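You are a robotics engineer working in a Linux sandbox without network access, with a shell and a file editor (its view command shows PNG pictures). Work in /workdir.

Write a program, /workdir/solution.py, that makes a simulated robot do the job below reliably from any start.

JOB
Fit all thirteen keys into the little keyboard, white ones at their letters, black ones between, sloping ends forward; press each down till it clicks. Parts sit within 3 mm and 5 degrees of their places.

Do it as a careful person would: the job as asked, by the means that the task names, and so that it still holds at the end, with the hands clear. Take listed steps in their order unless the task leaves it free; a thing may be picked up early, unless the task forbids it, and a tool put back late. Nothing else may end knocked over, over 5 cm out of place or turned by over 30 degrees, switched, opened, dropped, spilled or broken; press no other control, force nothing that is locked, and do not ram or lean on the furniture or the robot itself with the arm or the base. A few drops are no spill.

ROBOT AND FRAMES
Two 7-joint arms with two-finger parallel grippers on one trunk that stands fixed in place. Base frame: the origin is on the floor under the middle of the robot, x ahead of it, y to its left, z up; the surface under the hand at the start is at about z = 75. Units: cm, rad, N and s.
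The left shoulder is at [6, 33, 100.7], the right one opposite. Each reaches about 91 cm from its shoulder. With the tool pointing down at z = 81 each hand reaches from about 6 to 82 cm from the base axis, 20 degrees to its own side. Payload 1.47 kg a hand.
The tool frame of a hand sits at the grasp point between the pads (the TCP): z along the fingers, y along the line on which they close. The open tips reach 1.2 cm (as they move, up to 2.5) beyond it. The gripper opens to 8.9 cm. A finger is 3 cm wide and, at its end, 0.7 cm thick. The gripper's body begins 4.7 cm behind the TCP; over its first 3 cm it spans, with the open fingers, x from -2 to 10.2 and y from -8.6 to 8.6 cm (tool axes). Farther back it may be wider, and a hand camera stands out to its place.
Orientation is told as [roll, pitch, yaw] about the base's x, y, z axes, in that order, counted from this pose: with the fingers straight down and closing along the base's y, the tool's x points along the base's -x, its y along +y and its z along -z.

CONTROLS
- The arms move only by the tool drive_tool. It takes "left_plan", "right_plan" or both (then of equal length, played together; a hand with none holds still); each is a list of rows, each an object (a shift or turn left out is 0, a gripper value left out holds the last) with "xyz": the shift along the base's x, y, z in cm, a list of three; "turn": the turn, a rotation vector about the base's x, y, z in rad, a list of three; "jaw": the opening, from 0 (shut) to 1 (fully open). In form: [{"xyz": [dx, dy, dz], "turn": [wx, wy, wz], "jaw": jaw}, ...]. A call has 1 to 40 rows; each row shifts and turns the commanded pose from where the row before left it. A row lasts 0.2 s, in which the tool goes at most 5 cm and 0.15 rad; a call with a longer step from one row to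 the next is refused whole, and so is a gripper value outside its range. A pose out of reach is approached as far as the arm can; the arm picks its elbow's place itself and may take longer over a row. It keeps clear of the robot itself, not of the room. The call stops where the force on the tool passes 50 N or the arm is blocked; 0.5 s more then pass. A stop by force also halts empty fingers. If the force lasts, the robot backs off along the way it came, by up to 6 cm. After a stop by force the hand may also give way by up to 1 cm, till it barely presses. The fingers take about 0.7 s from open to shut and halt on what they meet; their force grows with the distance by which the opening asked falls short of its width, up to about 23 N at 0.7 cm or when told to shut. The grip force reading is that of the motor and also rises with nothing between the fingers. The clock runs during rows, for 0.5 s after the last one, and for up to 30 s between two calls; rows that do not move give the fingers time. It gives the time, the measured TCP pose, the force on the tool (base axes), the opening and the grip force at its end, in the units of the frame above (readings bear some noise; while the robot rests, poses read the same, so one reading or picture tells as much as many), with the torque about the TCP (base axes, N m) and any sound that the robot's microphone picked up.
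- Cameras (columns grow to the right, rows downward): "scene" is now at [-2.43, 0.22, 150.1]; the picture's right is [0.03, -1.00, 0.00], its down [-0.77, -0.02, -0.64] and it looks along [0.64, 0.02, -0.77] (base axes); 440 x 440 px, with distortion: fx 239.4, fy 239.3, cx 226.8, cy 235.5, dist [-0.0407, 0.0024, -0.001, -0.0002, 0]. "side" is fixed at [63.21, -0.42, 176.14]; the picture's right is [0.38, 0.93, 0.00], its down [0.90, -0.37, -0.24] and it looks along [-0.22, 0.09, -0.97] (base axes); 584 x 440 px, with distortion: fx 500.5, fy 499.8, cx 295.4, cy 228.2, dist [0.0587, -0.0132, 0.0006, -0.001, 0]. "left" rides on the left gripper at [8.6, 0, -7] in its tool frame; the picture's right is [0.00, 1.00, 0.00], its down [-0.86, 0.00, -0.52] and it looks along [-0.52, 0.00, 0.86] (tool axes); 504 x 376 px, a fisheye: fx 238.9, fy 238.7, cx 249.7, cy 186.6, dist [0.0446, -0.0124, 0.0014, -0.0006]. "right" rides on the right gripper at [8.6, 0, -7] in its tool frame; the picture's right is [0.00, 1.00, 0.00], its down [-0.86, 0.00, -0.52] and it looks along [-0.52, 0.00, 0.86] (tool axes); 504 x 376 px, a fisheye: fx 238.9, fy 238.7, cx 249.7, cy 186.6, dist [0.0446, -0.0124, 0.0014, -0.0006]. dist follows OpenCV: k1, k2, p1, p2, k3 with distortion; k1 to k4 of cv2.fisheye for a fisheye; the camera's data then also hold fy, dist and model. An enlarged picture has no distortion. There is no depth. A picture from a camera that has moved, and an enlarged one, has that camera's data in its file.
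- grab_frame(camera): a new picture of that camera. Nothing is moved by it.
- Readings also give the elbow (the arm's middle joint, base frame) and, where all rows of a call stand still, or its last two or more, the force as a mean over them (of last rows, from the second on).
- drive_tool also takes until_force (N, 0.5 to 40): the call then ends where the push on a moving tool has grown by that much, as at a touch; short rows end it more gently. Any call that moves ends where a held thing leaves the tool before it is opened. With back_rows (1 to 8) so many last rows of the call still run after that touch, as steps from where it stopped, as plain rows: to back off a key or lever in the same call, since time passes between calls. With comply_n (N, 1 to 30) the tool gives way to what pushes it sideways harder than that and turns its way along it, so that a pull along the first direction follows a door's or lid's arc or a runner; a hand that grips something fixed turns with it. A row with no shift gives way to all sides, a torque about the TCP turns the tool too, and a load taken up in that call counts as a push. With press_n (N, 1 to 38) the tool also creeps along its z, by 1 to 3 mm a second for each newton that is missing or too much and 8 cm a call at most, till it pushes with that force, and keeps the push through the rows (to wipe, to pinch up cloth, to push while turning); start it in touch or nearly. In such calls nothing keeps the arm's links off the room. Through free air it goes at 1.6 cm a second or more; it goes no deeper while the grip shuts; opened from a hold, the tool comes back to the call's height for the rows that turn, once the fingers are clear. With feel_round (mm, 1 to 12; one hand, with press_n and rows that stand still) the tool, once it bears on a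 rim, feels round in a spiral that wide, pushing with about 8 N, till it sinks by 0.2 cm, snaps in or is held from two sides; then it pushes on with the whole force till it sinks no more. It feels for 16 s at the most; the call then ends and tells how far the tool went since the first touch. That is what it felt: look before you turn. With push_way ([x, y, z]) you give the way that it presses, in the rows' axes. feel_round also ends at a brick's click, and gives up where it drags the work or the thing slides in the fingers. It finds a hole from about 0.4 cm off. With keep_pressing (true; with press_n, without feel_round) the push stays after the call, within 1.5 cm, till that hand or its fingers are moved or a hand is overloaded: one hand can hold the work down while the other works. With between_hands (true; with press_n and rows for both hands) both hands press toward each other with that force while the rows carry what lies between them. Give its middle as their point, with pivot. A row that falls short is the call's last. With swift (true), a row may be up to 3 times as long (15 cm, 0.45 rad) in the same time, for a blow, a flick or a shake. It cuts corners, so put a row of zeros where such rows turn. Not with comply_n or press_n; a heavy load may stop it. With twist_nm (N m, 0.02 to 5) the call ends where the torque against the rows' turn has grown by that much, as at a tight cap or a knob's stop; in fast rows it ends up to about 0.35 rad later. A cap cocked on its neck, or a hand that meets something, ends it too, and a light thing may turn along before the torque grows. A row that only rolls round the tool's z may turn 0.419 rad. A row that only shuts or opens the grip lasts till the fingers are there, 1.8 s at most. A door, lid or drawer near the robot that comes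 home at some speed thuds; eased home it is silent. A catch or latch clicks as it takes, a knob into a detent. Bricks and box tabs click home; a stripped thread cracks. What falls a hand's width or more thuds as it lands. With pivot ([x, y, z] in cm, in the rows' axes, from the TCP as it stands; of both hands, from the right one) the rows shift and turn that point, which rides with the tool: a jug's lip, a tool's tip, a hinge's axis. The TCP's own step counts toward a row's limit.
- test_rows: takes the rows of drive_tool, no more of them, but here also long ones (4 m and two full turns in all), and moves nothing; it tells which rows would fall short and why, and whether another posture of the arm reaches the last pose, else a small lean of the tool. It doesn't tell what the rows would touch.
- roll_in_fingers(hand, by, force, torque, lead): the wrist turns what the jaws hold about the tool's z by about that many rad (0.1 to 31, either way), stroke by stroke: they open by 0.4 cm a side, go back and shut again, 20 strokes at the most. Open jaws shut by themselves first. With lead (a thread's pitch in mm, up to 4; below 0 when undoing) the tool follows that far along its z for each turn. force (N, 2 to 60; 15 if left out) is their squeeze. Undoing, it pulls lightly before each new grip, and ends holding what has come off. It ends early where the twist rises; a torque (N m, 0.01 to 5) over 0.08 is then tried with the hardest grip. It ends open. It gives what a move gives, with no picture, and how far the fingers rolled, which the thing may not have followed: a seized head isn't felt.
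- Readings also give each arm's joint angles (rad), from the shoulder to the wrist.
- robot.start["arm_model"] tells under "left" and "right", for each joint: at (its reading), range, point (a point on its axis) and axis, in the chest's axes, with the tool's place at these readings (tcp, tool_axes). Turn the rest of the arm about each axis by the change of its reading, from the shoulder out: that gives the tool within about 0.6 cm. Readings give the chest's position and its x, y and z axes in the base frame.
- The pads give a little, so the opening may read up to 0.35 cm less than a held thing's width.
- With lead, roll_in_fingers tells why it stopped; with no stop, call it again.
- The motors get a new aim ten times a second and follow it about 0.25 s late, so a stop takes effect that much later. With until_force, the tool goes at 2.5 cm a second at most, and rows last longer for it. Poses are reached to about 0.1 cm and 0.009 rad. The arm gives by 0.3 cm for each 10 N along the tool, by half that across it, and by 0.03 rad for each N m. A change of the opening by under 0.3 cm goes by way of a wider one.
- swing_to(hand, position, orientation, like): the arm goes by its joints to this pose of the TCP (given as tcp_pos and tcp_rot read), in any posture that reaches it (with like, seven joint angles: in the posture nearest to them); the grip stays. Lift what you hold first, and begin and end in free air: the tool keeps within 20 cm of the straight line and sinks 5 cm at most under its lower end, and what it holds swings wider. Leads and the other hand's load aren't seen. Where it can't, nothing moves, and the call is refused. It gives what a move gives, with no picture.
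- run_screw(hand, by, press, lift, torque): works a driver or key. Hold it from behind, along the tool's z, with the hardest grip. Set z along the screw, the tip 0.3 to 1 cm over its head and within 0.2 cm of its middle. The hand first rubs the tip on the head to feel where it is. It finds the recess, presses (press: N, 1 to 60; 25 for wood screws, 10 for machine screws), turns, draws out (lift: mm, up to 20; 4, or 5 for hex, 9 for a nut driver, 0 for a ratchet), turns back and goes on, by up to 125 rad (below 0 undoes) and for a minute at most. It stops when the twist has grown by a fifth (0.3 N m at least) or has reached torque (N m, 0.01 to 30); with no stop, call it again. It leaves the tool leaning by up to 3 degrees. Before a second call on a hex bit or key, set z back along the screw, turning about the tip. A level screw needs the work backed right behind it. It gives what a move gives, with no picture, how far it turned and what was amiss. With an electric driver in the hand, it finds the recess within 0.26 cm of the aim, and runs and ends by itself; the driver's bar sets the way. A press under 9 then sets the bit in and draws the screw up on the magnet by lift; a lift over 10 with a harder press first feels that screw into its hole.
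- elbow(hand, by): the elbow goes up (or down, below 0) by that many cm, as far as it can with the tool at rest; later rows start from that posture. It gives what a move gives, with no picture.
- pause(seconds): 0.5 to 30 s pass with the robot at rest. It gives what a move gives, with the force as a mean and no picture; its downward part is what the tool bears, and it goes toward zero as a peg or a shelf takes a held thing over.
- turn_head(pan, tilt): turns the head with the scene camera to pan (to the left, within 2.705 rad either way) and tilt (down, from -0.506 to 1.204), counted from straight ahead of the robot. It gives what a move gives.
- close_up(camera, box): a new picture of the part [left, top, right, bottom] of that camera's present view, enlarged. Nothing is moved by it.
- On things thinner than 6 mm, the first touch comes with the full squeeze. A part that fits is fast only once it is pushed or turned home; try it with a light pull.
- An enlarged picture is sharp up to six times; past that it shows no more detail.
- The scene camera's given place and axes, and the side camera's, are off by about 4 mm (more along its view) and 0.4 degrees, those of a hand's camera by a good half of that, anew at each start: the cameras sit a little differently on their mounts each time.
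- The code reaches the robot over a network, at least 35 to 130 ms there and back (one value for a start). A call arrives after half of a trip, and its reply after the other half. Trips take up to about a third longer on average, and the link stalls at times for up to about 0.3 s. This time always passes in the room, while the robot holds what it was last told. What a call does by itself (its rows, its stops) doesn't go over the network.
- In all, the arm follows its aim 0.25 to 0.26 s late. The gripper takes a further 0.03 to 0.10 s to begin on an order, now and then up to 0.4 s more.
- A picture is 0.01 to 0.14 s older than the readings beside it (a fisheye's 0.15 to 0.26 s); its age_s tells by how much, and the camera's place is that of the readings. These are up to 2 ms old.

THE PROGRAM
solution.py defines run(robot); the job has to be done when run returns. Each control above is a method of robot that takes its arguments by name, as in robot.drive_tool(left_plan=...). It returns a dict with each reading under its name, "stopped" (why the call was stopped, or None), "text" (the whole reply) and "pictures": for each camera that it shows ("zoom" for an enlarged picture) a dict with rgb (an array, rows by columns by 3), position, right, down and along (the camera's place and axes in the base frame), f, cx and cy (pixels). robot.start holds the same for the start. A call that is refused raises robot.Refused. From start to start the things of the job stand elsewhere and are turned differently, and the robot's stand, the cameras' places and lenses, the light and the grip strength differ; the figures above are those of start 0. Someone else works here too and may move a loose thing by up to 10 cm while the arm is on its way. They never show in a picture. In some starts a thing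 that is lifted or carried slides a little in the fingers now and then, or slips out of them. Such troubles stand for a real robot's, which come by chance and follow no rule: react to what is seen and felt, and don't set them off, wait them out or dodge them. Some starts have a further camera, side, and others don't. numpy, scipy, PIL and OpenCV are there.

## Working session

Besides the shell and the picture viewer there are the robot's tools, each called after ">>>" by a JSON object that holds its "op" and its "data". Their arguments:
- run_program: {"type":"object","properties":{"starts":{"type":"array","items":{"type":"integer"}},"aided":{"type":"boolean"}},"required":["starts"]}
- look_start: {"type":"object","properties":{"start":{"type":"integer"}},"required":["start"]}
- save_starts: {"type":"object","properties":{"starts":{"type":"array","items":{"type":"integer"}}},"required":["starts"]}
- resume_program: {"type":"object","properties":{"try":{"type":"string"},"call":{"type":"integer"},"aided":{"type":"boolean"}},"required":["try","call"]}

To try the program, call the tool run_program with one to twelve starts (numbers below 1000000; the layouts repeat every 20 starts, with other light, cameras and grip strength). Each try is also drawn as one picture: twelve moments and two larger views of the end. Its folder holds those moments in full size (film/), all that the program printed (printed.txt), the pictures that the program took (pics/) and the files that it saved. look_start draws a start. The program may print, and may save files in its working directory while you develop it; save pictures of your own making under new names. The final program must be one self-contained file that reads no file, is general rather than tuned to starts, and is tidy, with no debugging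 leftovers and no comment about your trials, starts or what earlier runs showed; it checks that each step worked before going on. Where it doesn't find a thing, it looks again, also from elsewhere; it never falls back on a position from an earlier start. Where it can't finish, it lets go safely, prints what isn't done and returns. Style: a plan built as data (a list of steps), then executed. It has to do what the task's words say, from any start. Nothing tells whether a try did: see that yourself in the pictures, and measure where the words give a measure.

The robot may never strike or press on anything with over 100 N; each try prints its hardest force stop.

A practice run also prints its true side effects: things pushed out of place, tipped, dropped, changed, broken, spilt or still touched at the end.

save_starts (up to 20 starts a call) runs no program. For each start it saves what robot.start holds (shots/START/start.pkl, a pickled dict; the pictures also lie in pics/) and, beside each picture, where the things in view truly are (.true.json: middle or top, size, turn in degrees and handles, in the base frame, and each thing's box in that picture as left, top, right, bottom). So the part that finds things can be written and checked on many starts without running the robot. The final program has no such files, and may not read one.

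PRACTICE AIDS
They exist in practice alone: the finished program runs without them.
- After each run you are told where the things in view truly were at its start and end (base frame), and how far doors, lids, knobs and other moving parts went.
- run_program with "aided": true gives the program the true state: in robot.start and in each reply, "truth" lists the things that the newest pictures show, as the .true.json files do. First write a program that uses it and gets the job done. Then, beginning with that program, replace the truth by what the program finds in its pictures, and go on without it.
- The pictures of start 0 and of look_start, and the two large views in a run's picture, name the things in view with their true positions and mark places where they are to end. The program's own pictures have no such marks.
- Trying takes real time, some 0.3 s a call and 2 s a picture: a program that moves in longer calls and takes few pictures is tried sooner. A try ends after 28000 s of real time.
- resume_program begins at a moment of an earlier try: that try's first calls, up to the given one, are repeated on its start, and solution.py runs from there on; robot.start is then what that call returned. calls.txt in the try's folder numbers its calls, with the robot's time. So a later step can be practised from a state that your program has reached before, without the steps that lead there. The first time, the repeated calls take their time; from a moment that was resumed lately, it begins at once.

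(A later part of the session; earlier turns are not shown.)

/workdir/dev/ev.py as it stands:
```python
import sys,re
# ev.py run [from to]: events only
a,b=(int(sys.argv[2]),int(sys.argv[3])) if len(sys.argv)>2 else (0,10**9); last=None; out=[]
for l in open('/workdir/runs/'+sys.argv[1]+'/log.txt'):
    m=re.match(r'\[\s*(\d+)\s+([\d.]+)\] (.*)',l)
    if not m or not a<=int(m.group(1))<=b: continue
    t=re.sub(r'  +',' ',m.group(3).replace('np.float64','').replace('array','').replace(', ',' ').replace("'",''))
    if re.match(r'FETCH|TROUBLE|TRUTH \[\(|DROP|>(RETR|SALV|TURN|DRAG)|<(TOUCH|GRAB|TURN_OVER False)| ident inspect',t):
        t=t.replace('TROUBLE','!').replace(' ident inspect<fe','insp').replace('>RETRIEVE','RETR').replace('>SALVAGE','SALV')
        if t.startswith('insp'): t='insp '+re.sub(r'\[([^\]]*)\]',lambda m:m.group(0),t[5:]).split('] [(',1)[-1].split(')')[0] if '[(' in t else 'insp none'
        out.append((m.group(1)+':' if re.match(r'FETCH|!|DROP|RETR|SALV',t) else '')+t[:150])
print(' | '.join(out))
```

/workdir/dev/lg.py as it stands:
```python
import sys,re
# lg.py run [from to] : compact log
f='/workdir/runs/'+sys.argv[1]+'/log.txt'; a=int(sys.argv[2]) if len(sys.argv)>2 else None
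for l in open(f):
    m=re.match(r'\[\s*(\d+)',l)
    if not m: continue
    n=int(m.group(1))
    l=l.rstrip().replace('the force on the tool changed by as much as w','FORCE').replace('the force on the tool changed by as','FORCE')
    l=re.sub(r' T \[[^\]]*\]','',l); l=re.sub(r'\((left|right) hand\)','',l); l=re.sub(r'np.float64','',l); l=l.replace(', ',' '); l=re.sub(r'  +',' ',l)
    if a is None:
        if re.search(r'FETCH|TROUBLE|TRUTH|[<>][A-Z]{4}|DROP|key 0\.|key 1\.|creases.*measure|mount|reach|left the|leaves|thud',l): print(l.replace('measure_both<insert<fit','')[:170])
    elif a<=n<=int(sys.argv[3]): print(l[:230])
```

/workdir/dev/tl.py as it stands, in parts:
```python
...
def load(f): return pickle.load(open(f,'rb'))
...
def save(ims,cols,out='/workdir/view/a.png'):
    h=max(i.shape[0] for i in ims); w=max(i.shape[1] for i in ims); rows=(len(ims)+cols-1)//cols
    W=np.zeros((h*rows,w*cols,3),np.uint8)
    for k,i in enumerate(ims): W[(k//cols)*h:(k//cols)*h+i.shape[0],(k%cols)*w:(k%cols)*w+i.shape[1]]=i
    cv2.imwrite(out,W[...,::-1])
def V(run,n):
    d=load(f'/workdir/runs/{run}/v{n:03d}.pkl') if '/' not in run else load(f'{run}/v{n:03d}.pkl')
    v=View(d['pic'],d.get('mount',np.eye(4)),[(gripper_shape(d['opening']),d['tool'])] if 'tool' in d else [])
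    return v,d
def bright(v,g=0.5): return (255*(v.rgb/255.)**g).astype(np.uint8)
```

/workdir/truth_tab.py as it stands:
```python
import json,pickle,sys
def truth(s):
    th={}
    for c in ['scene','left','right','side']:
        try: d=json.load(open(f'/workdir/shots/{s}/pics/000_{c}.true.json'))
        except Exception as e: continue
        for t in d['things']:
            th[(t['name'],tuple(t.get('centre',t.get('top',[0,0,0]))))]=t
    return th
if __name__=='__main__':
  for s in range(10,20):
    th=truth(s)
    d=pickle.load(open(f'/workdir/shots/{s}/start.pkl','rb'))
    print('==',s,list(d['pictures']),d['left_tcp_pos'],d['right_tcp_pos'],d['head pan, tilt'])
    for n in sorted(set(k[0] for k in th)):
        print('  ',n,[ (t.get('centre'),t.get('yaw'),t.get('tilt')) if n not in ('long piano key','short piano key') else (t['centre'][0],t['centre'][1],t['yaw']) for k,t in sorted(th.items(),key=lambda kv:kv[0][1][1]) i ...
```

```bash
cd /workdir/dev; python3 ev.py 012_start62 | cut -c1-2500 | head -60
```

```text
45:FETCH E | insp E 0.78 0 | 66:FETCH A | insp A 0.77 0 | 75:DROP A beside [-12.45 3. ] | 76:! dropped | 101:FETCH A | insp A 0.74 0 | >DRAG_CLEAR | <TOUCH True | >DRAG | insp A 0.75 0 | >DRAG_CLEAR | <TOUCH True | >DRAG | insp A 0.76 0 | >DRAG_CLEAR | <TOUCH True | >DRAG | insp A 0.76 0 | >DRAG_CLEAR | <TOUCH True | >DRAG | insp A 0.75 0 | >DRAG_CLEAR | <TOUCH True | >DRAG | insp A 0.75 0 | >DRAG_CLEAR | <TOUCH True | >DRAG | insp A 0.74 0 | >DRAG_CLEAR | <TOUCH True | >DRAG | insp A 0.76 0 | >DRAG_CLEAR | <TOUCH True | >DRAG | insp A 0.53 3 | >TURN_OVER A 0 | insp A 0.77 0 | 405:FETCH high C | insp high C 0.79 0 | 414:DROP high C on keyboard [11.67 6.94] | 415:! dropped | TRUTH [(long [-3.4 7.2 2.9] -90.0 0) (long [12.4 6.7 3.7] -17.0 25)] |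 442:SALV 0 [high C] | 447:RETR [ 43.35 -19.96 282.74] [(long [0.2 -0.4 3.6] -0.02 25)] | <TOUCH True | <GRAB True | 485:FETCH high C | insp high C 0.78 0 | 504:FETCH D | insp D 0.72 0 | 523:FETCH B | insp B 0.75 0 | 531:DROP B on keyboard [-5.29 11.11] | 532:! dropped | TRUTH [(long [-5.6 11.3 4.9] -120.0 5)] | 560:SALV 0 [B] | 580:SALV 3 [B] | 620:SALV 12 [B] | 626:RETR [17.49 4.37 0. ] [] | <TOUCH False | <TOUCH False | <TOUCH False | 640:RETR [ 53.48 10.66 146.61] [(short [-0.2 -0.0 1.4] 0.0 0)] | <TOUCH True | <GRAB True | 674:SALV 0 [B] | 701:SALV 3 [B] | 738:SALV 12 [B] | 744:RETR [17.76 3.66 0. ] [] | <TOUCH False | <TOUCH False | <TOUCH False | 760:RETR [ 53.48 19.96 167.55] [(short [0.0 -0.0 1.4] -0.02 0)] | <TOUCH True | <GRAB True | 792:SALV 0 [B] | 815:SALV 3 [B] | 854:SALV 12 [B] | 860:RETR [17.77 4.18 0. ] [] | <TOUCH False | <TOUCH False | <TOUCH False | 874:RETR [ 51.64 10.81 157.08] [(short [-0.0 0.1 1.4] 0.0 0)] | <TOUCH True | <GRAB True | 910:SALV 0 [B] | 935:SALV 3 [B] | 980:SALV 12 [B] | 992:RETR [ 20.52 21.04 183.26] [] | <TOUCH True | <GRAB False | <TOUCH True | <GRAB False | <TOUCH False | <TOUCH True | >DRAG | 1040:SALV 0 [B] | 1048:RETR [ 31.56 -3.25 298.45] [] | <TOUCH False | <TOUCH False | <TOUCH False | 1080:SALV 3 [B] | 1086:RETR [ 31.56 -4.25 298.45] [] | <TOUCH False | <TOUCH False | <TOUCH False | 1132:FETCH G | insp none | 1136:! the key is not where it was | TRUTH [(long [-6.0 6.8 3.0] -90.0 0) (long [-6.0 11.1 4.9] -120.0 5)] | 1162:SALV 0 [B] | 1189:SALV 3 [B] | 1234:SALV 12 [B] | 1240:RETR [17.78 3.74 0. ] [] | <TOUCH False | <TOUCH False | <TOUCH False | 1254:RETR [ 51.81 20.01 157.08] [(short [-0.1 0.0 1.4] 0.0 0)] | <TOUCH True | <GRAB True | 1288:SALV 0 [B] | 1313:SALV 3 [B
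```

```bash
cd /workdir/runs; for r in 007* 008* 009* 01*; do n=$(grep -c "left the tool" $r/log.txt 2>/dev/null); m=$(grep -c "FETCH" $r/log.txt); echo -n "$r:$n/$m "; done; echo; for r in 010* 011* 012*; do grep -B1 -A3 "left the tool" $r/log.txt | grep -E "left the tool|TRUTH" | sed -E 's/ T \[[^]]*\]//; s/np.float64//g' | cut -c1-220 | sed "s/^/$r /" ; done | head -50
```

```text
007_start1:1/0 007_start2:1/0 007_start3:0/0 007_start5:0/0 008_start24:0/0 008_start25:1/0 008_start26:0/0 008_start27:0/0 008_start28:0/0 008_start29:0/0 008_start31:1/0 008_start32:1/0 008_start33:0/0 008_start35:0/0 008_start37:1/0 008_start39:0/0 009_start25:/ 010_start40:0/0 010_start46:0/0 011_start59:5/18 011_start60:0/13 012_start61:2/27 012_start62:0/18 012_start64:0/2 012_start65:3/20 012_start71:3/25 012_start76:0/19 
011_start59 [ 97 150.3]   l move<rise<travel 7 [60.49, 24.63, 85.41] [0.001, 0.002, 0.1] F [0.1, 1.1, -0.3] w 0.02 q [-0.9  1.   1.4 -2.3] stopped in row 7 (left hand): the held thing left the tool; the commanded pose is now the 
011_start59 [ 99 151.9] TRUTH [('littl', [58.8, -1.7, 77.8], 90.0, 0), ('long ', [48.6, -29.0, 76.7], -86.0, 0), ('long ', [48.6, 19.5, 76.7], -93.0, 0), ('long ', [48.6, -18.0, 76.7], -88.0, 0), ('long ', [48.5, 32.0, 76.7], -104.0
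011_start59 [195 289.9]   r move<travel<bring_over_pegs 26 [52.34, -14.66, 84.56] [-0.005, -0.002, -0.822] F [0.5, 0.0, 0.8] w 0.02 q [ 0.2  0.3  0.2 -1.9] stopped in row 9 (right hand): the held thing left the tool; the commanded p
011_start59 [197 291.4] TRUTH [('littl', [58.8, -1.7, 77.8], 90.0, 0), ('long ', [48.6, -29.0, 76.7], -86.0, 0), ('long ', [48.6, 19.5, 76.7], -93.0, 0), ('long ', [52.6, -15.1, 76.7], -102.0, 0), ('long ', [48.5, 32.0, 76.7], -104.
011_start59 [393 565.5]   r move<travel<bring_over_pegs 25 [52.7, -14.16, 84.66] [0.002, -0.002, -0.995] F [-0.4, 1.7, 0.1] w 0.0 q [ 0.3  0.3  0.1 -1.7] stopped in row 9 (right hand): the held thing left the tool; the commanded pos
011_start59 [395 567.1] TRUTH [('littl', [58.8, -1.7, 77.8], 90.0, 0), ('long ', [48.6, -29.0, 76.7], -86.0, 0), ('long ', [48.5, 32.0, 76.7], -104.0, 0), ('long ', [48.6, -34.5, 76.7], -92.0, 0), ('long ', [48.6, 25.0, 76.7], -89.0
011_start59 [504 711.3] TRUTH [('littl', [58.8, -1.7, 77.8], 90.0, 0), ('long ', [48.7, -28.9, 76.7], -86.0, 0), ('long ', [60.3, -7.6, 78.8], 90.0, 0), ('long ', [60.3, -5.2, 78.8], 90.0, 0), ('long ', [48.5, 32.0, 76.7], -104.0, 0
011_start59 [505 712.1]   r move<travel<view_of 10 [49.84, -28.31, 84.64] [0.0, 0.0, 0.075] F [0.7, 0.5, 0.1] w 0.0 q [-0.3  0.1  0.4 -3.1] stopped in row 1 (right hand): the held thing left the tool; the commanded pose is now the
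011_start59 [617 854.6]   l move<travel<bring_over_pegs 28 [52.19, 22.98, 85.3] [0.0, 0.0, 0.593] F [0.0, -1.8, 0.4] w 0.01 q [-1.1  1.   1.5 -1.6] stopped in row 9 (left hand): the held thing left the tool; the commanded pose is no
011_start59 [619 856.2] TRUTH [('littl', [58.8, -1.7, 77.8], 90.0, 0), ('long ', [49.4, 28.7, 76.7], -89.0, 0), ('short', [63.2, 24.8, 77.2], -85.0, 0), ('short', [63.5, -19.5, 77.2], -94.0, 0), ('short', [63.5, 15.5, 77.2], -96.0, 
012_start61 [ 72 127.2]   l move<travel<bring_over_pegs 10 [47.18, 7.37, 84.41] [0.014, 0.007, -0.037] F [-1.0, -0.7, 1.2] w 0.0 q [ 0.7  0.2 -0.1 -2.6] stopped in row 6 (left hand): the held thing left the tool; the commanded pose 
012_start61 [ 73 128.8] TRUTH [('long ', [-7.9, 5.0, 3.7], 92.0, 137)]
012_start61 [398 757.0]   l move<rise<travel 7 [44.94, 29.33, 84.52] [0.005, 0.0, 0.011] F [-0.5, 0.2, 0.1] w 0.01 q [-2.6  0.1  2.7 -3. ] stopped in row 7 (left hand): the held thing left the tool; the commanded pose is now the 
012_start61 [399 758.5] TRUTH []
012_start65 [306 632.2]   l move<travel<bring_over_pegs 37 [61.17, -6.99, 84.72] [-0.002, -0.002, 1.463] F [0.1, 0.4, 0.0] w 0.0 q [ 0.2  1.1  1.  -0.7] stopped in row 13 (left hand): the held thing left the tool; the commanded pose
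012_start65 [307 633.8] TRUTH [('long ', [3.9, 26.5, 2.0], -38.0, 11), ('long ', [3.6, 6.8, 2.9], 175.0, 0)]
012_start65 [458 902.4]   l move<travel<fit_next 14 [51.49, 22.82, 85.21] [0.002, -0.002, 0.811] F [-1.1, -0.8, 0.6] w 0.01 q [-1.   1.6  1.8 -1.2] stopped in row 8 (left hand): the held thing left the tool; the commanded pose is no
012_start65 [459 904.2] TRUTH [('long ', [3.6, 6.7, 3.0], 175.0, 0), ('long ', [6.0, 6.7, 3.0], 175.0, 0), ('long ', [8.3, 6.6, 3.0], 175.0, 0)]
012_start65 [490 959.4] TRUTH [('long ', [3.5, 6.8, 3.0], 175.0, 0), ('long ', [5.9, 6.8, 3.0], 175.0, 0), ('long ', [8.2, 6.8, 3.0], 175.0, 0)]
012_start65 [491 960.3]   l move<travel<view_of 26 [54.22, 32.58, 85.09] [0.0, 0.002, 0.234] F [0.1, -0.6, -1.0] w 0.0 q [-1.2  1.4  1.7 -2.1] stopped in row 1 (left hand): the held thing left the tool; the commanded pose is now the
012_start71 [264 471.0]   l move<travel<fit_next 39 [32.93, 22.33, 85.22] [0.0, -0.002, 1.401] F [-0.3, -1.2, 0.0] w 0.01 q [ 1.5 -1.  -1.2 -0.6] stopped in row 12 (left hand): the held thing left the tool; the commanded pose is now
012_start71 [265 472.6] TRUTH []
012_start71 [463 796.6]   l move<travel<turn_over 32 [45.24, 20.25, 85.22] [0.255, -0.006, 1.021] F [-0.9, -0.3, -0.6] w 0.0 q [ 2.2 -1.2 -1.5 -1. ] stopped in row 12 (left hand): the held thing left the tool; the commanded pose is 
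012_start71 [464 798.2] TRUTH [('long ', [-5.9, 7.2, 3.0], 10.0, 0), ('long ', [-3.6, 7.2, 3.0], 10.0, 0), ('long ', [3.4, 7.2, 3.0], 10.0, 0), ('short', [14.1, 36.7, 0.6], -100.0, 90), ('short', [6.5, 26.1, 0.6], -56.0, 90)]
012_start71 [984 2029.2]   l move<turn_over<fetch 24 [44.43, 19.27, 96.47] [0.419, -0.005, 2.15] F [0.5, -1.1, -0.1] w 2.82 q [ 2.  -0.9 -1.4 -0.2] stopped in row 14 (right hand): the held thing left the tool; the commanded pose is 
012_start71 [986 2033.4] TRUTH [('long ', [-8.3, 7.2, 3.0], 9.0, 0), ('long ', [-6.0, 7.2, 3.0], 9.0, 0), ('short', [9.3, -8.5, 0.6], 113.0, 90)]grep: 009_start25/log.txt: No such file or directory
```

```bash
cd /workdir/runs; ls 012_start62 | grep -v pkl; ls 012_start62/film | head -20; cat 012_start62/printed.txt | tail -12; cat 012_start61/printed.txt | tail -12
```

```text
calls.txt
film
film.png
log.txt
pics
printed.txt
solution.py
00_0s.png
01_161s.png
02_620s.png
03_1051s.png
04_1704s.png
05_2118s.png
06_2820s.png
07_3260s.png
08_3710s.png
09_4039s.png
10_4185s.png
11_4271s.png
fit_next: dropped
fit_next: dropped
fit_next: the key is not where it was
fit_next: the key is not where it was
fit_next: the key does not go onto its pegs
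fit_next: dropped
fit_next: the key is not where it was
fit_next: the key is not where it was
fit_next: the key is not where it was
fit_next: the key is not where it was
Not fitted: C#, D#, F#, G, G#, A#
robot time 4270.5 calls 2476 pics 1304 real 6548 cpu 898
fit_next: no hand gets the key to its seat
fit_next: no hand gets the key to its seat
fit_next: no hand gets the key to its seat
fit_next: dropped
fit_next: no hand gets the key to its seat
fit_next: dropped
fit_next: the key is not where it was
fit_next: dropped
fit_next: no hand gets the key to its seat
fit_next: no hand gets the key to its seat
Not fitted: C#, F#, A#
robot time 9954.0 calls 5521 pics 2079 real 14854 cpu 783
```

```bash
cd /workdir/dev; python3 ev.py 012_start61 | sed 's/ | >DRAG_CLEAR | <TOUCH True | >DRAG/ DRG/g; s/<TOUCH False/t0/g; s/<TOUCH True/t1/g; s/<GRAB True/G1/g; s/<GRAB False/G0/g' | cut -c1-7000
```

```text
45:FETCH E | insp E 0.8 0 | 63:FETCH A | insp A 0.77 0 | 72:! the key slipped out of the fingers | TRUTH [(long [-7.9 5.0 3.7] 92.0 137)] | 98:SALV 0 [A] | 101:RETR [ 47.2 11.12 141.37] [(long [-0.4 0.9 3.7] 0.19 137)] | t1 | G0 | t1 | G0 | t1 | G1 | 154:FETCH A | insp A 0.54 2 | >TURN_OVER A 1 | insp A 0.59 1 | >TURN_OVER A 0 | insp A 0.79 0 | 220:FETCH high C | insp high C 0.8 0 | 229:DROP high C beside [11.52 3. ] | 230:! dropped | TRUTH [(long [13.4 3.1 1.1] -90.0 90)] | 256:FETCH high C | insp high C 0.63 3 | insp high C 0.68 3 | >TURN_OVER high C 0 | insp none | 286:! the key is not where it was | 311:FETCH D | insp D 0.75 0 | 329:FETCH C | insp C 0.8 0 | 336:! the fingers met something on the way down | 361:FETCH C | insp C 0.79 0 | 366:! the fingers met something on the way down | 392:FETCH B | insp B 0.78 0 | 398:! the key slipped out of the fingers | 419:FETCH B | insp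 B 0.78 0 | 437:FETCH G | insp G 0.74 0 | 446:DROP G beside [12.49 3. ] | 447:! dropped | 470:FETCH G | insp G 0.77 0 DRG | insp G 0.76 0 DRG | insp G 0.76 0 DRG | insp G 0.76 0 DRG | insp G 0.76 0 DRG | insp G 0.75 0 DRG | insp G 0.76 0 DRG | insp G 0.75 0 DRG | insp G 0.76 0 DRG | insp G 0.77 0 DRG | 697:! no hand gets the key to its seat | 720:FETCH F | insp F 0.79 0 | 752:FETCH G | insp G 0.76 0 DRG | insp G 0.78 0 DRG | insp G 0.76 0 DRG | insp G 0.77 0 DRG | insp G 0.77 0 DRG | insp G 0.76 0 DRG | insp G 0.75 0 DRG | insp G 0.76 0 DRG | insp G 0.76 0 DRG | insp G 0.76 0 DRG | 970:! no hand gets the key to its seat | 994:FETCH G | insp G 0.75 0 DRG | insp G 0.76 0 DRG | insp G 0.76 0 DRG | insp G 0.77 0 DRG | insp G 0.77 0 DRG | insp G 0.77 0 DRG | insp G 0.76 0 DRG | insp G 0.76 0 DRG | insp G 0.76 0 DRG | insp G 0.76 0 DRG | 1220:! no hand gets the key to its seat | 1244:FETCH high C | insp high C 0.77 0 | 1262:FETCH C | insp C 0.77 0 | 1280:FETCH G | insp G 0.74 0 | insp G 0.76 0 | 1313:FETCH F# | insp C# 0.62 0 | 1321:DROP F# beside [12.42 13. ] | 1322:! dropped | 1341:FETCH F# | insp C# 0.62 0 DRG | insp C# 0.52 3 | >TURN_OVER F# 0 | <TURN_OVER False DRG | insp C# 0.51 3 | >TURN_OVER F# 0 | <TURN_OVER False DRG | insp C# 0.5 3 | >TURN_OVER F# 0 | <TURN_OVER False DRG | insp C# 0.46 3 | >TURN_OVER F# 0 | <TURN_OVER False DRG | insp C# 0.48 3 | >TURN_OVER F# 0 | <TURN_OVER False DRG | insp C# 0.45 3 | >TURN_OVER F# 0 | <TURN_OVER False DRG | insp C# 0.46 3 | >TURN_OVER F# 0 | <TURN_OVER False DRG | insp C# 0.47 3 | >TURN_OVER F# 0 | <TURN_OVER False DRG | insp C# 0.49 1 | 1544:! no hand gets the key to its seat | TRUTH [(short [12.5 12.9 0.6] 91.0 90)] | 1563:FETCH D# | insp C# 0.58 0 | insp C# 0.58 0 | 1585:FETCH G# | insp C# 0.64 0 | 1604:FETCH A# | insp C# 0.66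 0 | 1612:DROP A# on keyboard [ 9.87 11.15] | 1613:! dropped | TRUTH [(short [12.7 13.0 0.6] -89.0 90) (short [13.5 9.9 2.8] -99.0 83)] | 1629:SALV 0 [F# A#] | 1647:SALV 3 [F#] | 1675:FETCH A# | insp none | 1677:! the key is not where it was | TRUTH [(short [12.5 13.0 0.6] -89.0 90) (short [13.3 9.8 2.8] -99.0 83)] | 1694:SALV 0 [F# A#] | 1711:SALV 3 [F# A#] | 1715:RETR [ 53.87 -11. 178.02] [(short [0.9 -0.7 0.6] -0.19 90) (short [0.7 2.5 2.8] -0.37 83)] | t1 | G0 | t1 | G0 | t1 | G0 | t1 | >DRAG | 1753:SALV 0 [F# A#] | 1774:SALV 3 [F# A#] | 1780:RETR [ 55.74 -10.62 157.08] [(short [0.6 1.3 0.6] 0.02 90) (short [-0.3 4.4 2.7] -0.16 83)] | t1 | G0 | t1 | G0 | t1 | G0 | t1 | >DRAG | 1823:SALV 0 [F# A#] | 1842:SALV 3 [F# A#] | 1850:RETR [ 53.62 -11.25 193.73] [(short [0.9 -1.2 0.6] -0.35 90) (short [0.2 2.2 2.5] -0.54 84)] | t1 | G0 | t1 | G0 | t1 | G0 | t1 | >DRAG | 1888:SALV 0 [F# A#] | 1905:SALV 3 [F# A#] | 1911:RETR [ 53.99 -11.12 193.73] [(short [0.9 -0.8 0.6] -0.35 90) (short [0.2 2.7 2.4] -0.54 85)] | t1 | G0 | t1 | G0 | t1 | G0 | t1 | >DRAG | 1950:SALV 0 [F# A#] | 1968:SALV 3 [F# A#] | 1974:RETR [ 53.99 -11.12 193.73] [(short [1.0 -0.8 0.6] -0.35 90) (short [0.1 2.9 2.4] -0.54 85)] | t1 | G0 | t1 | G0 | t1 | G0 | t1 | >DRAG | 2002:FETCH C# | insp C# 0.59 0 | 2011:DROP C# beside [-12.39 13. ] | 2012:! dropped | TRUTH [(short [12.4 13.0 0.6] -89.0 90) (short [14.6 9.7 2.4] -101.0 86)] | 2030:SALV 0 [F# A#] | 2048:SALV 3 [F# A#] | 2054:RETR [ 53.99 -11.12 193.73] [(short [1.0 -0.8 0.6] -0.35 90) (short [0.1 3.0 2.4] -0.56 86)] | t1 | G0 | t1 | G0 | t1 | G0 | t1 | >DRAG | 2092:SALV 0 [F# A#] | 2109:SALV 3 [F# A#] | 2115:RETR [ 53.99 -11.12 188.5 ] [(short [1.0 -0.8 0.6] -0.3 90) (short [-0.2 3.1 2.4] -0.51 87)] | t1 | G0 | t1 | G0 | t1 | G0 | t1 | >DRAG | 2155:SALV 0 [F#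 A#] | 2174:SALV 3 [F# A#] | 2182:RETR [ 54.37 -10.75 183.26] [(short [0.8 -0.3 0.6] -0.24 90) (short [-0.8 3.8 2.3] -0.45 88)] | t1 | G0 | t1 | G0 | t1 | G0 | t1 | >DRAG | 2218:SALV 0 [F#] | 2236:SALV 3 [F#] | 2246:RETR [ 58.49 -10.62 136.14] [(short [-0.1 4.2 0.6] 0.23 90)] | t1 | G0 | t1 | G0 | t0 | t1 | >DRAG | 2277:SALV 0 [F# A#] | 2293:SALV 3 [F# A#] | 2295:RETR [ 51.49 -12.62 235.62] [(short [-0.1 -4.0 0.6] -0.77 90) (short [0.4 0.8 2.2] -0.99 88)] | t1 | G0 | t1 | G0 | t1 | G0 | t1 | >DRAG | 2325:FETCH C# | insp C# 0.54 0 DRG | 2350:SALV 0 [F#] | insp C# 0.47 1 | insp C# 0.48 1 | >TURN_OVER C# 0 | <TURN_OVER False DRG | 2391:SALV 0 [F#] | 2412:SALV 3 [F#] | 2420:RETR [ 54.24 -9.87 162.32] [(short [-0.0 -0.2 0.7] -0.03 95) (short [-4.0 2.9 1.3] -0.42 90)] | t0 | t0 | t1 | G0 | t1 | >DRAG | 2450:SALV 0 [F#] | 2471:SALV 3 [F#] | 2479:RETR [61.31 4.62 0. ] [] | t1 | G0 | t1 | G0 | t1 | G0 | t1 | >DRAG | 2514:SALV 0 [C# F#] | 2517:RETR [ 54.69 16.25 136.14] [(short [0.3 0.7 0.6] 0.16 90)] | t1 | G0 | t1 | G0 | t1 | G0 | t1 | >DRAG | 2561:SALV 0 [F#] | 2577:SALV 3 [F#] | 2582:RETR [61.44 5. 0. ] [] | t1 | G0 | t1 | G0 | t1 | G0 | t1 | >DRAG | 2615:SALV 0 [F#] | 2635:SALV 3 [F#] | 2643:RETR [ 54.44 -9.74 157.08] [(short [-0.2 0.0 0.6] 0.02 94) (short [-5.2 2.8 1.2] -0.4 90)] | t0 | t1 | G0 | t1 | G0 | t1 | >DRAG | insp C# 0.47 1 | insp C# 0.48 1 | >TURN_OVER C# 0 | <TURN_OVER False DRG | 2685:SALV 0 [F#] | 2706:SALV 3 [F#] | 2714:RETR [ 54.44 -9.74 157.08] [(short [-0.2 0.0 0.6] 0.02 93)] | t1 | G0 | t0 | t1 | G0 | t1 | >DRAG | 2744:SALV 0 [F#] | 2752:RETR [ 54.44 -9.97 157.08] [(short [0.2 0.0 0.6] 0.0 90)] | t1 | G0 | t1 | G0 | t1 | G0 | t1 | >DRAG | 2782:SALV 0 [F#] | 2790:RETR [ 54.19 -9.97 157.08] [(short [0.2 -0.1 0.6] 0.0 90)] | t1 | G0 | t1 | G0 | t1 | G0 | t1 |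 >DRAG | 2823:SALV 0 [F#] | 2831:RETR [ 54.44 -10.22 151.84] [(short [0.4 0.1 0.6] 0.05 92)] | t1 | G0 | t1 | G0 | t1 | G0 | t1 | >DRAG | 2864:SALV 0 [F#] | 2886:SALV 3 [F#] | 2894:RETR [ 54.49 -9.82 157.08] [(short [0.0 0.1 0.6] 0.0 91)] | t1 | G0 | t1 | G0 | t1 | G0 | t1 | >DRAG | insp C# 0.48 1 | insp C# 0.47 1 | >TURN_OVER C# 0 | <TURN_OVER False DRG | 2935:SALV 0 [F#] | 2956:SALV 3 [F#] | 2964:RETR [ 54.49 -9.82 157.08] [(short [0.0 0.2 0.6] 0.0 91)] | t1 | G0 | t1 | G0 | t1 | G0 | t1 | >DRAG | 2997:SALV 0 [F#] | 3000:RETR [ 53.94 -10.22 151.84] [(short [0.4 -0.2 0.6] 0.03 90)] | t1 | G0 | t1 | G0 | t1 | G0 | t1 | >DRAG | 3034:SALV 0 [F#] | 3037:RETR [ 53.94 -10.22 157.08] [(short [0.4 -0.4
```

```bash
cd /workdir/dev; cat ds2.py t22.py; python3 ev.py 012_start71 | sed 's/ | >DRAG_CLEAR | <TOUCH True | >DRAG/ DRG/g; s/<TOUCH False/t0/g; s/<TOUCH True/t1/g; s/<GRAB True/G1/g; s/<GRAB False/G0/g' | cut -c1-4500
```

```text
# collect (run, kind, pic numbers, bar, truth, logged result) of each identify call
from tl import *
import re,sys,os
def collect(run,limit=700):
    out=[]; pics=[]
    for l in open(f'/workdir/runs/{run}/log.txt'):
        m=re.search(r'pic (\d+) .*?(look\S*)',l)
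        if m:
            if int(m.group(1))>limit: break
            pics=([p for p in pics if p[1]] if 'inspect' in l else [])+[(int(m.group(1)),'inspect' in l)]
        m=re.search(r'ident (\S+) \[([^\]]*)\] (.*)',l)
        if m:
            x,y,a=map(float,m.group(2).split()); pics=[p[0] for p in pics][-2:]
            d=V(run,pics[-1])[1]; t=d.get('truth'); t=t['things'] if isinstance(t,dict) else t
            r=re.search(r"\('([^']*)', ([\d.]+), (\d)\)",m.group(3))
            out.append((run,m.group(1)[:4],pics,level(x,y,d['keyboard'][2,3],a/100),[x for x in (t or []) if 'piano' in x['name'] and 'centre' in x],(r.group(1),float(r.group(2)),int(r.group(3))) if r else None)); pics=[]
    return out
def match(bar,tr):
    def err(t):
        e=carry(inverse(bar),t['centre']); return abs(e[0])/1.5+abs(e[1])/3.5 if abs(e[0])<1.5 and abs(e[1])<3.5 else 9
    t=min(tr,key=err,default=None)
    return t if t is not None and err(t)<9 else None
if __name__=='__main__':
    D=load('ident.pkl') if os.path.exists('ident.pkl') else []
    for run in sys.argv[1:]: D=[o for o in D if o[0]!=run]+collect(run)
    pickle.dump(D,open('ident.pkl','wb')); print(len(D))
from ds2 import *
import collections
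D=load('ident.pkl'); S=collections.defaultdict(list); bad=[]
for run,kind,pics,bar,tr,r in D:
    t=match(bar,tr)
    if t is None: S['F'].append(r[1] if r else 0); continue
    cls=('B' if 'short' in t['name'] else 'W')+kind+str(int(round(t['tilt']/90)) if abs(t['tilt']/90-round(t['tilt']/90))<.06 and t['foot_top_z'][0]<76.2 else 'x')
    S[cls].append(r[1] if r else 0)
    if cls[0]=='B' and cls[-1]=='0' and (not r or r[1]<0.38): bad.append((run,pics[-1],kind,r,bar,t))
for k in sorted(S): print(k,len(S[k]),np.percentile(S[k],[0,5,25,50,95,100]))
print(len(bad),collections.Counter((b[0],tuple(np.round(b[5]['centre'][:2]).tolist())) for b in bad))
seen=set(); ims=[]
for run,n,kind,r,bar,t in bad:
    key=(run,tuple(np.round(t['centre'][:2])))
    if key in seen or run<'012' or len(ims)==12: continue
    seen.add(key); v,d=V(run,n); T=level(*t['centre'][:2],bar[2,3],np.radians(t['yaw']))@resting('C#',0)
    line=middle_of(KEY_SHAPES['C#'])*np.linspace((1,.1,1),(1,1.9,1),30)
    print(run,n,kind,r,carry(inverse(bar),t['centre'])[:2],round(float(sweep([v],KEY_SHAPES['C#'],T,np.eye(4),(.3,.3,0,0,0,.03),.05,(),True)[0]),2),round(float(sweep([v],KEY_SHAPES['C#'],T,np.eye(4),(.3,.3,0,0,0,.03),.05)[0]),2),np.median(v.tints_over_board(v.sample(v.project(carry(T,line))[None])),(1,2)))
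    ims.append(cv2.resize(bright(v,.6),None,fx=.6,fy=.6))
save(ims,4)
41:SALV 0 [C#] | 54:FETCH E | insp E 0.76 0 | 71:FETCH A | insp A 0.75 0 | 80:DROP A on keyboard [-6.87 13.49] | 81:! dropped | TRUTH [(long [-6.6 13.3 4.8] -27.0 7)] | 103:SALV 0 [C# A] | 122:SALV 3 [A] | 127:RETR [ 31.38 1.27 240.86] [(long [1.0 -5.7 4.8] 0.26 7)] | t1 | G1 | 158:SALV 0 [C#] | 177:FETCH A | insp A 0.75 0 | 196:FETCH high C | insp high C 0.75 0 | 217:FETCH D | insp D 0.74 0 | 236:FETCH C | insp C 0.76 0 | 255:FETCH B | insp B 0.78 0 | 264:! the key slipped out of the fingers | 283:FETCH B | insp B 0.77 0 | 303:FETCH G | insp G 0.67 0 | 323:FETCH F | insp F 0.8 0 | 344:FETCH G# | insp C# 0.61 0 | 353:DROP G# on key [12.84 34.04] | 354:! dropped | TRUTH [(long [-8.2 6.8 2.9] 10.0 0) (short [13.5 36.8 0.5] -100.0 90)] | 369:SALV 0 [C#] | 382:FETCH F# | insp C# 0.58 0 | 400:FETCH D# | insp C# 0.57 0 | 411:DROP D# on keyboard [13.56 9.77] | 412:! dropped | TRUTH [(short [14.2 36.6 0.6] -100.0 90) (short [16.8 10.8 0.4] 3.0 93)] | 426:SALV 0 [C#] | 429:RETR [57.75 8.09 99.48] [(short [0.1 -0.3 0.4] -0.94 93)] | t1 | G1 | 454:FETCH D# | insp C# 0.52 1 | >TURN_OVER D# 0 | 463:! the key slipped out of the fingers | TRUTH [(long [-5.9 7.2 3.0] 10.0 0) (long [-3.6 7.2 3.0] 10.0 0) (long [3.4 7.2 3.0] 10.0 0) (short [14.1 36.7 0.6] -100.0 90) (short [6.5 26.1 0.6] - | 476:SALV 0 [C#] | 489:FETCH G# | insp C# 0.59 0 | 507:FETCH C# | insp C# 0.57 0 | 516:DROP C# on keyboard [9.67 8.61] | 517:! dropped | TRUTH [(long [-8.2 6.7 2.9] 10.0 0) (long [-5.9 6.8 2.9] 10.0 0) (long [-3.5 6.8 2.9] 10.0 0) (short [2.2 9.3 3.5] 10.0 0) (short [13.5 36.7 0.5] -100 | 530:SALV 0 [C#] | 541:FETCH A# | insp none | 543:! the key is not where it was | TRUTH [(short [14.2 36.6 0.5] -100.0 90) (short [6.6 26.1 0.5] -57.0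 90) (short [15.0 7.1 -0.3] 4.0 90)] | 556:SALV 0 [C#] | 566:FETCH A# | insp C# 0.34 3 | >TURN_OVER A# 0 | <TURN_OVER False | >DRAG_CLEAR | t0 | t0 | t0 | t0 | t0 | t0 | t0 | t0 | t0 | t0 | t0 | t0 | t0 | t0 | t0 | 636:! there is no room for the fingers beside the key | TRUTH [(long [-5.9 7.2 2.9] 10.0 0) (short [14.1 36.7 0.5] -100.0 90) (short [6.5 26.1 0.5] -57.0 90) (short [14.8 7.1 -0.3] 3.0 90)] | 654:SALV 0 [C#] | 666:FETCH C# | insp C# 0.54 1 | >TURN_OVER C# 0 | insp C# 0.58 0 | 704:FETCH A# | insp none | 708:! the key is not where it was | TRUTH [(short [13.6 36.8 0.5] -100.0 90) (short [14.9 7.3 -0.3] 3.0 90)] | 720:SALV 0 [D#] | 730:FETCH A# | insp none | 732:! the key is not where it was | TRUTH [(long [-5.9 7.2 2.9] 10.0 0) (short [14.1 36.7 0.5] -100.0 90) (short [14.8 7.1 -0.3] 3.0 90)] | 744:SALV 0 [D#] | 754:FETCH D# | insp D# 0.48 1 | >TURN_OVER D# 0 | insp D# 0.58 0 | 792:FETCH A# | insp A# 0.34 3 | >TURN_OVER A# 0 | <TURN_OVER False DRG | insp A# 0.35 3 | insp A# 0.37 3 | >TURN_OVER A# 0 | <TURN_OVER False DRG | 825:SALV 0 [A#] | insp A# 0.35 3 | >TURN_OVER A# 0 | <TURN_OVER False | >DRAG_CLEAR | t0 | t0 | t0 | t0 | t0 | t0 | t0 | t0 | t0 | t0 | t0 | t0 | t0 | t0 | t0 | 907:! there is no room for the fingers beside the key | TRUTH [(long [2.7 6.8 3.0] 9.0 0) (long [5.1 6.8 3.0] 9.0 0) (long [7.4 6.8 3.0] 9.0 0) (short [1.6 9.3 3.6] 9.0 0) (short [-1.1 9.3 3.6] 9.0 0) (shor | 919:SALV 0 [A#] | 924:RETR [55.4 4.23 20.94] [(short [0.8 -0.5 -0.2] -0.21 90)] | t0 | t1 | G0 | t0 | t0 | 948:SALV 0 [A#] | 953:RETR [ 55.65 3.73 282.74] [(short [-0.6 -0.3 -0.2] 0.31 90)] | t0 | t0 | t0 | 975:FETCH A# | insp A# 0.36 3 | >TURN_OVER A# 0 | 985:! the other hand did not get to the key | TRUTH [(long [-8.3 7.2 3.0] 9.0 0) (long [-6.0 7.2 3.0] 9.0 0) (short [9.3 -8.5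 0.6] 113.0 90)] | 999:FETCH A# | insp A# 0.5 1 | >TURN_OVER A# 0 | insp A# 0.59 0
```

```bash
cd /workdir/runs; for r in 007* 008* 010* 011*; do echo "$r: $(grep -v '^robot time' $r/printed.txt | grep -vE '^\[|^ ' | tail -6 | cut -c1-70 | tr '\n' ';')"; done; ls 008_start24 | grep -v pkl; cd ../dev; python3 lg.py 012_start61 270 290; python3 lg.py 012_start61 329 337
```

```text
007_start1: fit D - the fingers met something on the way down;fit C# - the key does not go onto its pegs;fit A# - the key slipped out of the fingers;fit A# - the key is not where it was;fit A# - the key is not where it was;Not done: A#;
007_start2: fit C# - there is no room for the fingers beside the key;fit A# - the key slipped out of the fingers;fit A# - the key is not where it was;fit A# - the key is not where it was;Not done: A#;
007_start3: All thirteen keys are in and have clicked.;
007_start5: fit C - no hand gets the key to its seat;fit C - no hand gets the key to its seat;fit C - no hand gets the key to its seat;Not done: C, C#, D, D#, E, F, F#, G, G#, A, A#, B, high C;
008_start24: fit B - the fingers did not close on the key;All thirteen keys are in and have clicked.;
008_start25: fit C# - the hand did not get above the seat;fit F# - the key is not where it was;fit G# - the key is not where it was;fit A# - the key is not where it was;fit A# - the key is not where it was;Not done: C#, A#;
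008_start26: fit A - the key is not where it was;fit A - there is no room for the fingers beside the key;Not done: A;
008_start27: All thirteen keys are in and have clicked.;
008_start28: All thirteen keys are in and have clicked.;
008_start29: All thirteen keys are in and have clicked.;
008_start31: fit D - the fingers did not close on the key;fit D - the key slipped out of the fingers;fit G - the key was not found;Not done: D;
008_start32: fit D - the key slipped out of the fingers;All thirteen keys are in and have clicked.;
008_start33: All thirteen keys are in and have clicked.;
008_start35: fit D - the fingers met something on the way down;All thirteen keys are in and have clicked.;
008_start37: fit C - the key slipped out of the fingers;fit E - there is no room for the fingers beside the key;fit E - there is no room for the fingers beside the key;fit F# - the key is not where it was;fit F# - the key is not where it was;Not done: E, F#;
008_start39: fit G# - the keyboard was not found;fit A# - the keyboard was not found;fit A# - the keyboard was not found;withdraw - the keyboard was not found;withdraw - the keyboard was not found;Not done: F#, G#, A#, high C;
010_start40: Traceback (most recent call last):;<run_path>.Trouble: the key slipped out of the fingers;
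010_start46: Traceback (most recent call last):;<run_path>.Trouble: the key slipped out of the fingers;
011_start59: fit_next: the key slipped out of the fingers;fit_next: the key is not where it was;fit_next: the key slipped out of the fingers;fit_next: the key slipped out of the fingers;fit_next: the key slipped out of the fingers;All thirteen keys are in and have clicked.;
011_start60: scramble_once: the key is not where it was;All thirteen keys are in and have clicked.;
calls.txt
film
film.png
log.txt
pics
printed.txt
solution.py
[270 514.0] r move<rise<travel 7 [39.51 -11.05 85.28] [-0.002 -0.002 0.005] F [-0.5 0.0 0.1] w 1.8 q [ 2.2 -0.9 -1.5 -1.8]
[271 521.0] r move<travel<turn_over 32 [50.07 -15.15 87.89] [-0.787 0.002 3.138] F [-0.2 -0.1 0.0] w 1.8 q [ 1.9 -0.7 -1.7 -0. ]
[272 526.4] l move<turn_over<fetch 24 [39.89 -3.08 96.09] [0.784 0.004 3.142] F [0.3 -0.5 0.7] w 3.89 q [-2. 0.1 2.6 -0.2]
[273 528.4] l move<turn_over<fetch 7 [39.99 -8.79 90.5] [0.782 0.004 3.142] F [0.3 -0.8 -0.3] w 3.89 q [-1.9 -0.1 2.6 -0.4]
[274 531.2] l move<turn_over<fetch 11 [40.01 -11.56 87.73] [0.789 -0.003 3.14] F [0.6 -0.2 0.2] w 3.89 q [-1.9 -0.3 2.7 -0.4]
[275 532.4] l set_fingers<close_on<turn_over 2 [40.01 -11.53 87.71] [0.789 -0.003 3.14] F [-0.7 1.5 -0.7] w 2.22 q [-1.9 -0.2 2.7 -0.4]
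[276 533.5] r set_fingers<let_go<turn_over 2 [50.08 -15.17 87.91] [-0.787 0.002 3.14] F [0.6 0.0 -0.1] w 3.4 q [ 1.9 -0.7 -1.7 -0. ]
[277 536.1] r move<turn_over<fetch 10 [50.0 -23.6 96.46] [-0.787 0.002 3.14] F [0.6 0.3 0.0] w 3.4 q [ 1.5 -0.7 -1.5 -0. ]
[278 541.5] r move<park<turn_over 24 [33.08 -45.03 97.92] [0.002 0.001 -1.021] F [-0.2 -0.6 0.1] w 3.4 q [ 1. -1.3 -0.9 -1.6]
[279 544.0] l move<travel<set_down 9 [40.05 -13.17 84.81] [0.002 -0.002 -3.136] F [0.3 -0.3 -0.3] w 2.22 q [-1.6 -0.6 2.4 0.6]
[280 546.5] l move<set_down<turn_over 6 [40.03 -13.27 80.72] [0.002 -0.004 3.138] F [0.0 -0.3 0.2] w 2.22 q [-1.6 -0.7 2.4 0.6]
[281 549.2] l move<set_down<turn_over 14 [40.06 -13.21 79.13] [0.003 -0.004 3.138] F [0.8 -0.5 0.3] w 2.22 q [-1.6 -0.7 2.4 0.6] stopped in row 10 : FORCEas asked; the
[282 550.5] l set_fingers<let_go<set_down 2 [40.06 -13.21 79.13] [0.003 -0.004 3.14] F [0.1 -0.4 -0.3] w 3.16 q [-1.6 -0.7 2.4 0.6]
[282 550.5] <TURN_OVER True
[283 552.5] l move<rise<park 7 [40.07 -13.24 84.83] [0.003 -0.002 3.138] F [0.5 -1.0 0.2] w 3.16 q [-1.6 -0.6 2.4 0.6]
[284 556.9] l move<park<travel 19 [32.81 44.92 97.73] [-0.007 0.005 1.018] F [-0.6 -0.3 0.5] w 3.16 q [-2.1 1.4 2.3 -1.6]
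[285 561.3] r move<travel<inspect 19 [43.59 -13.29 84.26] [0.005 -0.002 3.138] F [0.1 -0.3 -0.5] w 4.42 q [ 1.8 0.2 -1.3 0.3]
[286 561.3] pic 101 [177 4 310 289] look<inspect<fetch
[286 561.3] ident inspect<fe [ 44.94 -13.25 157.08] [] []
[286 561.3] TROUBLE the key is not where it was
[287 564.1] TRUTH []
[288 568.5] r move<park<travel 19 [32.93 -45.04 97.88] [-0.003 0.0 -1.019] F [-0.4 0.6 0.4] w 4.42 q [ 1. -1.4 -0.9 -1.6]
[289 573.1] l move<travel<view_of 20 [42.99 2.2 99.13] [0.0 0.22 3.142] F [-0.1 0.1 0.5] w 0.01 q [-1.8 0.1 2.5 0.9]
[290 573.1] pic 102 look<view_of<overview
[329 641.6] l move<press<fit_next 16 [48.72 8.31 82.14] [0.005 0.003 0.007] F [0.3 0.1 1.2] w 0.0 q [-2.1 -0.3 2.6 -2.8] heard: snap stopped in row 10 : FORCEas asked; the
[329 641.6] STEP fit_next
[329 641.6] FETCH C
[330 642.9] l move<rise<park 3 [48.67 8.32 84.8] [0.005 -0.003 0.009] F [0.7 0.0 0.9] w 0.0 q [-2.1 -0.3 2.6 -2.7]
[331 645.8] l move<park<travel 12 [32.97 45.05 97.84] [-0.005 -0.002 1.019] F [0.2 0.3 -0.1] w 0.0 q [-2.6 0.9 2.4 -2. ]
[332 648.6] r move<travel<inspect 11 [44.83 -23.41 84.42] [0.004 0.002 0.06] F [1.7 -0.1 0.1] w 3.46 q [ 1.9 -1.2 -1.4 -2.1]
[333 648.6] pic 123 [171 5 303 288] look<inspect<fetch
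[333 648.6] ident inspect<fe [ 43.53 -23.89 -150.84] [('C' 0.8 0) ('G' 0.7 0)] [array([ 43.53 -23.89 -150.84])]
[334 650.9] r move<pick<fetch 4 [44.79 -23.26 81.88] [0.002 0.002 0.061] F [-0.3 0.1 0.2] w 1.9 q [ 1.9 -1.2 -1.5 -2.1]
[335 653.2] r move<pick<fetch 9 [44.81 -23.29 79.32] [0.003 0.002 0.061] F [0.1 -0.4 -0.1] w 1.9 q [ 1.9 -1.3 -1.6 -2.1] stopped in row 9 : FORCEas asked; the
[336 654.4] r move<pick<fetch 3 [44.8 -23.28 79.32] [0.003 0.002 0.061] F [-0.1 -0.8 0.5] w 1.9 q [ 1.9 -1.3 -1.6 -2.1] stopped in row 3 : FORCEas asked; the
[336 654.4] TROUBLE the fingers met something on the way down
[337 655.9] TRUTH []
```

```bash
cd /workdir/dev; python3 - <<'E'
import glob,json
for s in (0,5,11,19):
    f=sorted(glob.glob(f'/workdir/shots/{s}/pics/*scene*.true.json')) or sorted(glob.glob(f'/workdir/shots/{s}/**/*.true.json',recursive=True))
    t=json.load(open(f[0])); t=t['things'] if isinstance(t,dict) else t
    print(s,[(x['name'][:14],x.get('centre') or x.get('top'),x.get('size'),x.get('yaw')) for x in t if 'piano key' not in x['name'] and 'long' not in x['name'] and 'short' not in x['name']])
E
```

```text
0 [('little keyboar', [49.8, 3.0, 77.8], [22.4, 21.0, 4.1], -90.0), ('work board', [49.3, 3.0, 75.4], [88.0, 31.0, 0.8], -90.0), ('tumbler', [76.0, -25.0, 79.6], [8.0, 7.8, 9.2], -90.0)]
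5 [('little keyboar', [60.9, 3.5, 77.8], [22.4, 21.0, 4.1], 175.0), ('work board', [59.3, 3.0, 75.4], [88.0, 31.0, 0.8], -90.0)]
11 [('little keyboar', [41.9, 2.7, 77.8], [22.4, 21.0, 4.1], 10.0), ('work board', [39.3, 3.0, 75.4], [88.0, 31.0, 0.8], -90.0), ('tumbler', [66.0, -25.0, 79.6], [8.0, 7.8, 9.2], -90.0)]
19 [('little keyboar', [58.8, -1.7, 77.8], [22.4, 21.0, 4.1], 90.0), ('work board', [54.3, -2.0, 75.4], [88.0, 31.0, 0.8], -90.0)]
```

```bash
cd /workdir/dev; python3 lg.py 012_start61 361 367; python3 lg.py 012_start61 1262 1270; python3 - <<'E'
from tl import *
ims=[]
for n in (101,123):
    v,d=V('012_start61',n); ims.append(bright(v,.6))
    t=d['truth']; t=t['things'] if isinstance(t,dict) else t
    print([(x['name'][:5],x['centre'],x['yaw'],x['tilt']) for x in t if 'centre' in x and 'piano' in x['name']])
v,d=V('012_start61',102); ims.append(bright(v,.6))
save(ims,3)
E
```

```text
[361 688.0] pic 140 [22 171 149 239] look<sight_keys<survey
[361 688.0] ident sight_keys [63.56 -3.35 0. ] [] []
[361 688.0] FETCH C
[362 697.4] r move<travel<inspect 8 [44.7 -23.34 84.29] [-0.004 0.0 0.063] F [0.2 0.5 -0.7] w 3.5 q [ 1.9 -1.2 -1.4 -2.1]
[363 697.4] pic 141 [171 6 303 289] look<inspect<fetch
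[363 697.4] ident inspect<fe [ 43.51 -23.88 -150.61] [('C' 0.79 0) ('G' 0.68 0)] [array([ 43.52 -23.93 -150.61])]
[364 699.7] r move<pick<fetch 4 [44.72 -23.41 81.88] [-0.005 0.0 0.063] F [0.2 0.0 -0.9] w 1.87 q [ 1.9 -1.2 -1.5 -2.1]
[365 702.1] r move<pick<fetch 9 [44.84 -23.35 79.33] [0.001 0.0 0.07] F [0.2 0.3 1.4] w 1.87 q [ 1.9 -1.2 -1.6 -2.1] stopped in row 9 : FORCEas asked; the
[366 703.3] r move<pick<fetch 3 [44.83 -23.34 79.33] [0.001 0.0 0.07] F [-1.4 -0.7 0.6] w 1.87 q [ 1.9 -1.2 -1.6 -2.1] stopped in row 3 : FORCEas asked; the
[366 703.3] TROUBLE the fingers met something on the way down
[367 704.9] TRUTH []
[1262 2072.5] r move<press<fit_next 16 [48.88 -5.58 82.19] [0.002 0.0 0.007] F [0.6 0.3 0.5] w 0.0 q [ 1.2 0.4 -0.7 -2.8] heard: snap stopped in row 10 : FORCEas asked; the
[1262 2072.5] STEP fit_next
[1262 2072.5] FETCH C
[1263 2073.7] r move<rise<travel 3 [48.76 -5.6 84.85] [0.002 -0.001 0.007] F [0.3 0.8 0.2] w 0.0 q [ 1.2 0.3 -0.7 -2.8]
[1264 2075.7] r move<travel<inspect 7 [44.62 -23.36 84.24] [-0.002 -0.003 0.054] F [0.1 0.8 -0.7] w 3.49 q [ 1.1 -0.1 -0.8 -2.9]
[1265 2075.7] pic 629 [169 6 302 290] look<inspect<fetch
[1265 2075.7] ident inspect<fe [ 43.48 -23.9 -150.84] [('C' 0.77 0) ('G' 0.66 0)] [array([ 43.58 -23.95 -150.84])]
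[1266 2077.6] r move<pick<fetch 4 [44.9 -23.43 81.86] [-0.002 -0.004 0.059] F [-0.5 0.1 -0.1] w 2.48 q [ 1.1 0. -0.8 -3. ]
[1267 2080.0] r move<pick<fetch 9 [44.84 -23.37 78.91] [-0.002 -0.004 0.059] F [-0.3 -0.1 -1.2] w 2.48 q [ 0.8 0.1 -0.6 -3.1]
[1268 2081.2] r set_fingers<close_on<pick 2 [44.85 -23.36 78.93] [-0.002 -0.006 0.059] F [0.5 0.0 0.4] w 1.31 q [ 0.8 0.1 -0.6 -3.1]
[1269 2083.2] r move<rise<travel 7 [44.9 -23.42 84.67] [-0.001 0.003 0.059] F [0.1 0.3 -1.0] w 1.31 q [ 0.8 -0. -0.6 -2.9]
[1270 2086.7] r move<travel<bring_over_pegs 15 [49.62 11.39 84.61] [-0.002 -0.002 0.007] F [-0.2 -0.3 -0.5] w 1.31 q [ 1. 0.7 -0.3 -2.5]
[('long ', [43.6, -24.0, 76.7], -86.0, 0), ('long ', [44.3, 26.3, 76.7], 90.0, 0), ('long ', [48.3, 6.1, 78.8], -89.0, 0), ('long ', [43.6, 35.5, 76.7], -87.0, 0), ('long ', [43.6, -29.5, 76.7], -92.0, 0), ('long ', [48.4, -0.9, 78.8], -89.0, 0), ('long ', [43.6, 30.0, 76.7], -89.0, 0), ('long ', [42.2, -20.7, 76.7], 96.0, 0), ('short', [58.5, 30.0, 77.2], -85.0, 0), ('short', [58.5, -14.5, 77.2], -94.0, 0), ('short', [58.5, 20.5, 77.2], -96.0, 0), ('short', [58.5, -19.5, 77.2], -87.0, 0), ('short', [58.5, -24.5, 77.2], -92.0, 0)]
[('long ', [43.6, -24.0, 76.7], -86.0, 0), ('long ', [48.3, 8.5, 78.8], -89.0, 0), ('long ', [48.3, 6.1, 78.8], -89.0, 0), ('long ', [43.6, 35.5, 76.7], -87.0, 0), ('long ', [43.6, -29.5, 76.7], -92.0, 0), ('long ', [48.4, -0.9, 78.8], -89.0, 0), ('long ', [43.6, 30.1, 76.7], -89.0, 0), ('long ', [42.2, -20.7, 76.7], 96.0, 0), ('short', [58.5, 30.0, 77.2], -85.0, 0), ('short', [58.5, -14.5, 77.2], -94.0, 0), ('short', [58.5, 20.5, 77.2], -96.0, 0), ('short', [58.5, -19.5, 77.2], -87.0, 0), ('short', [58.5, -24.5, 77.2], -92.0, 0)]
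```

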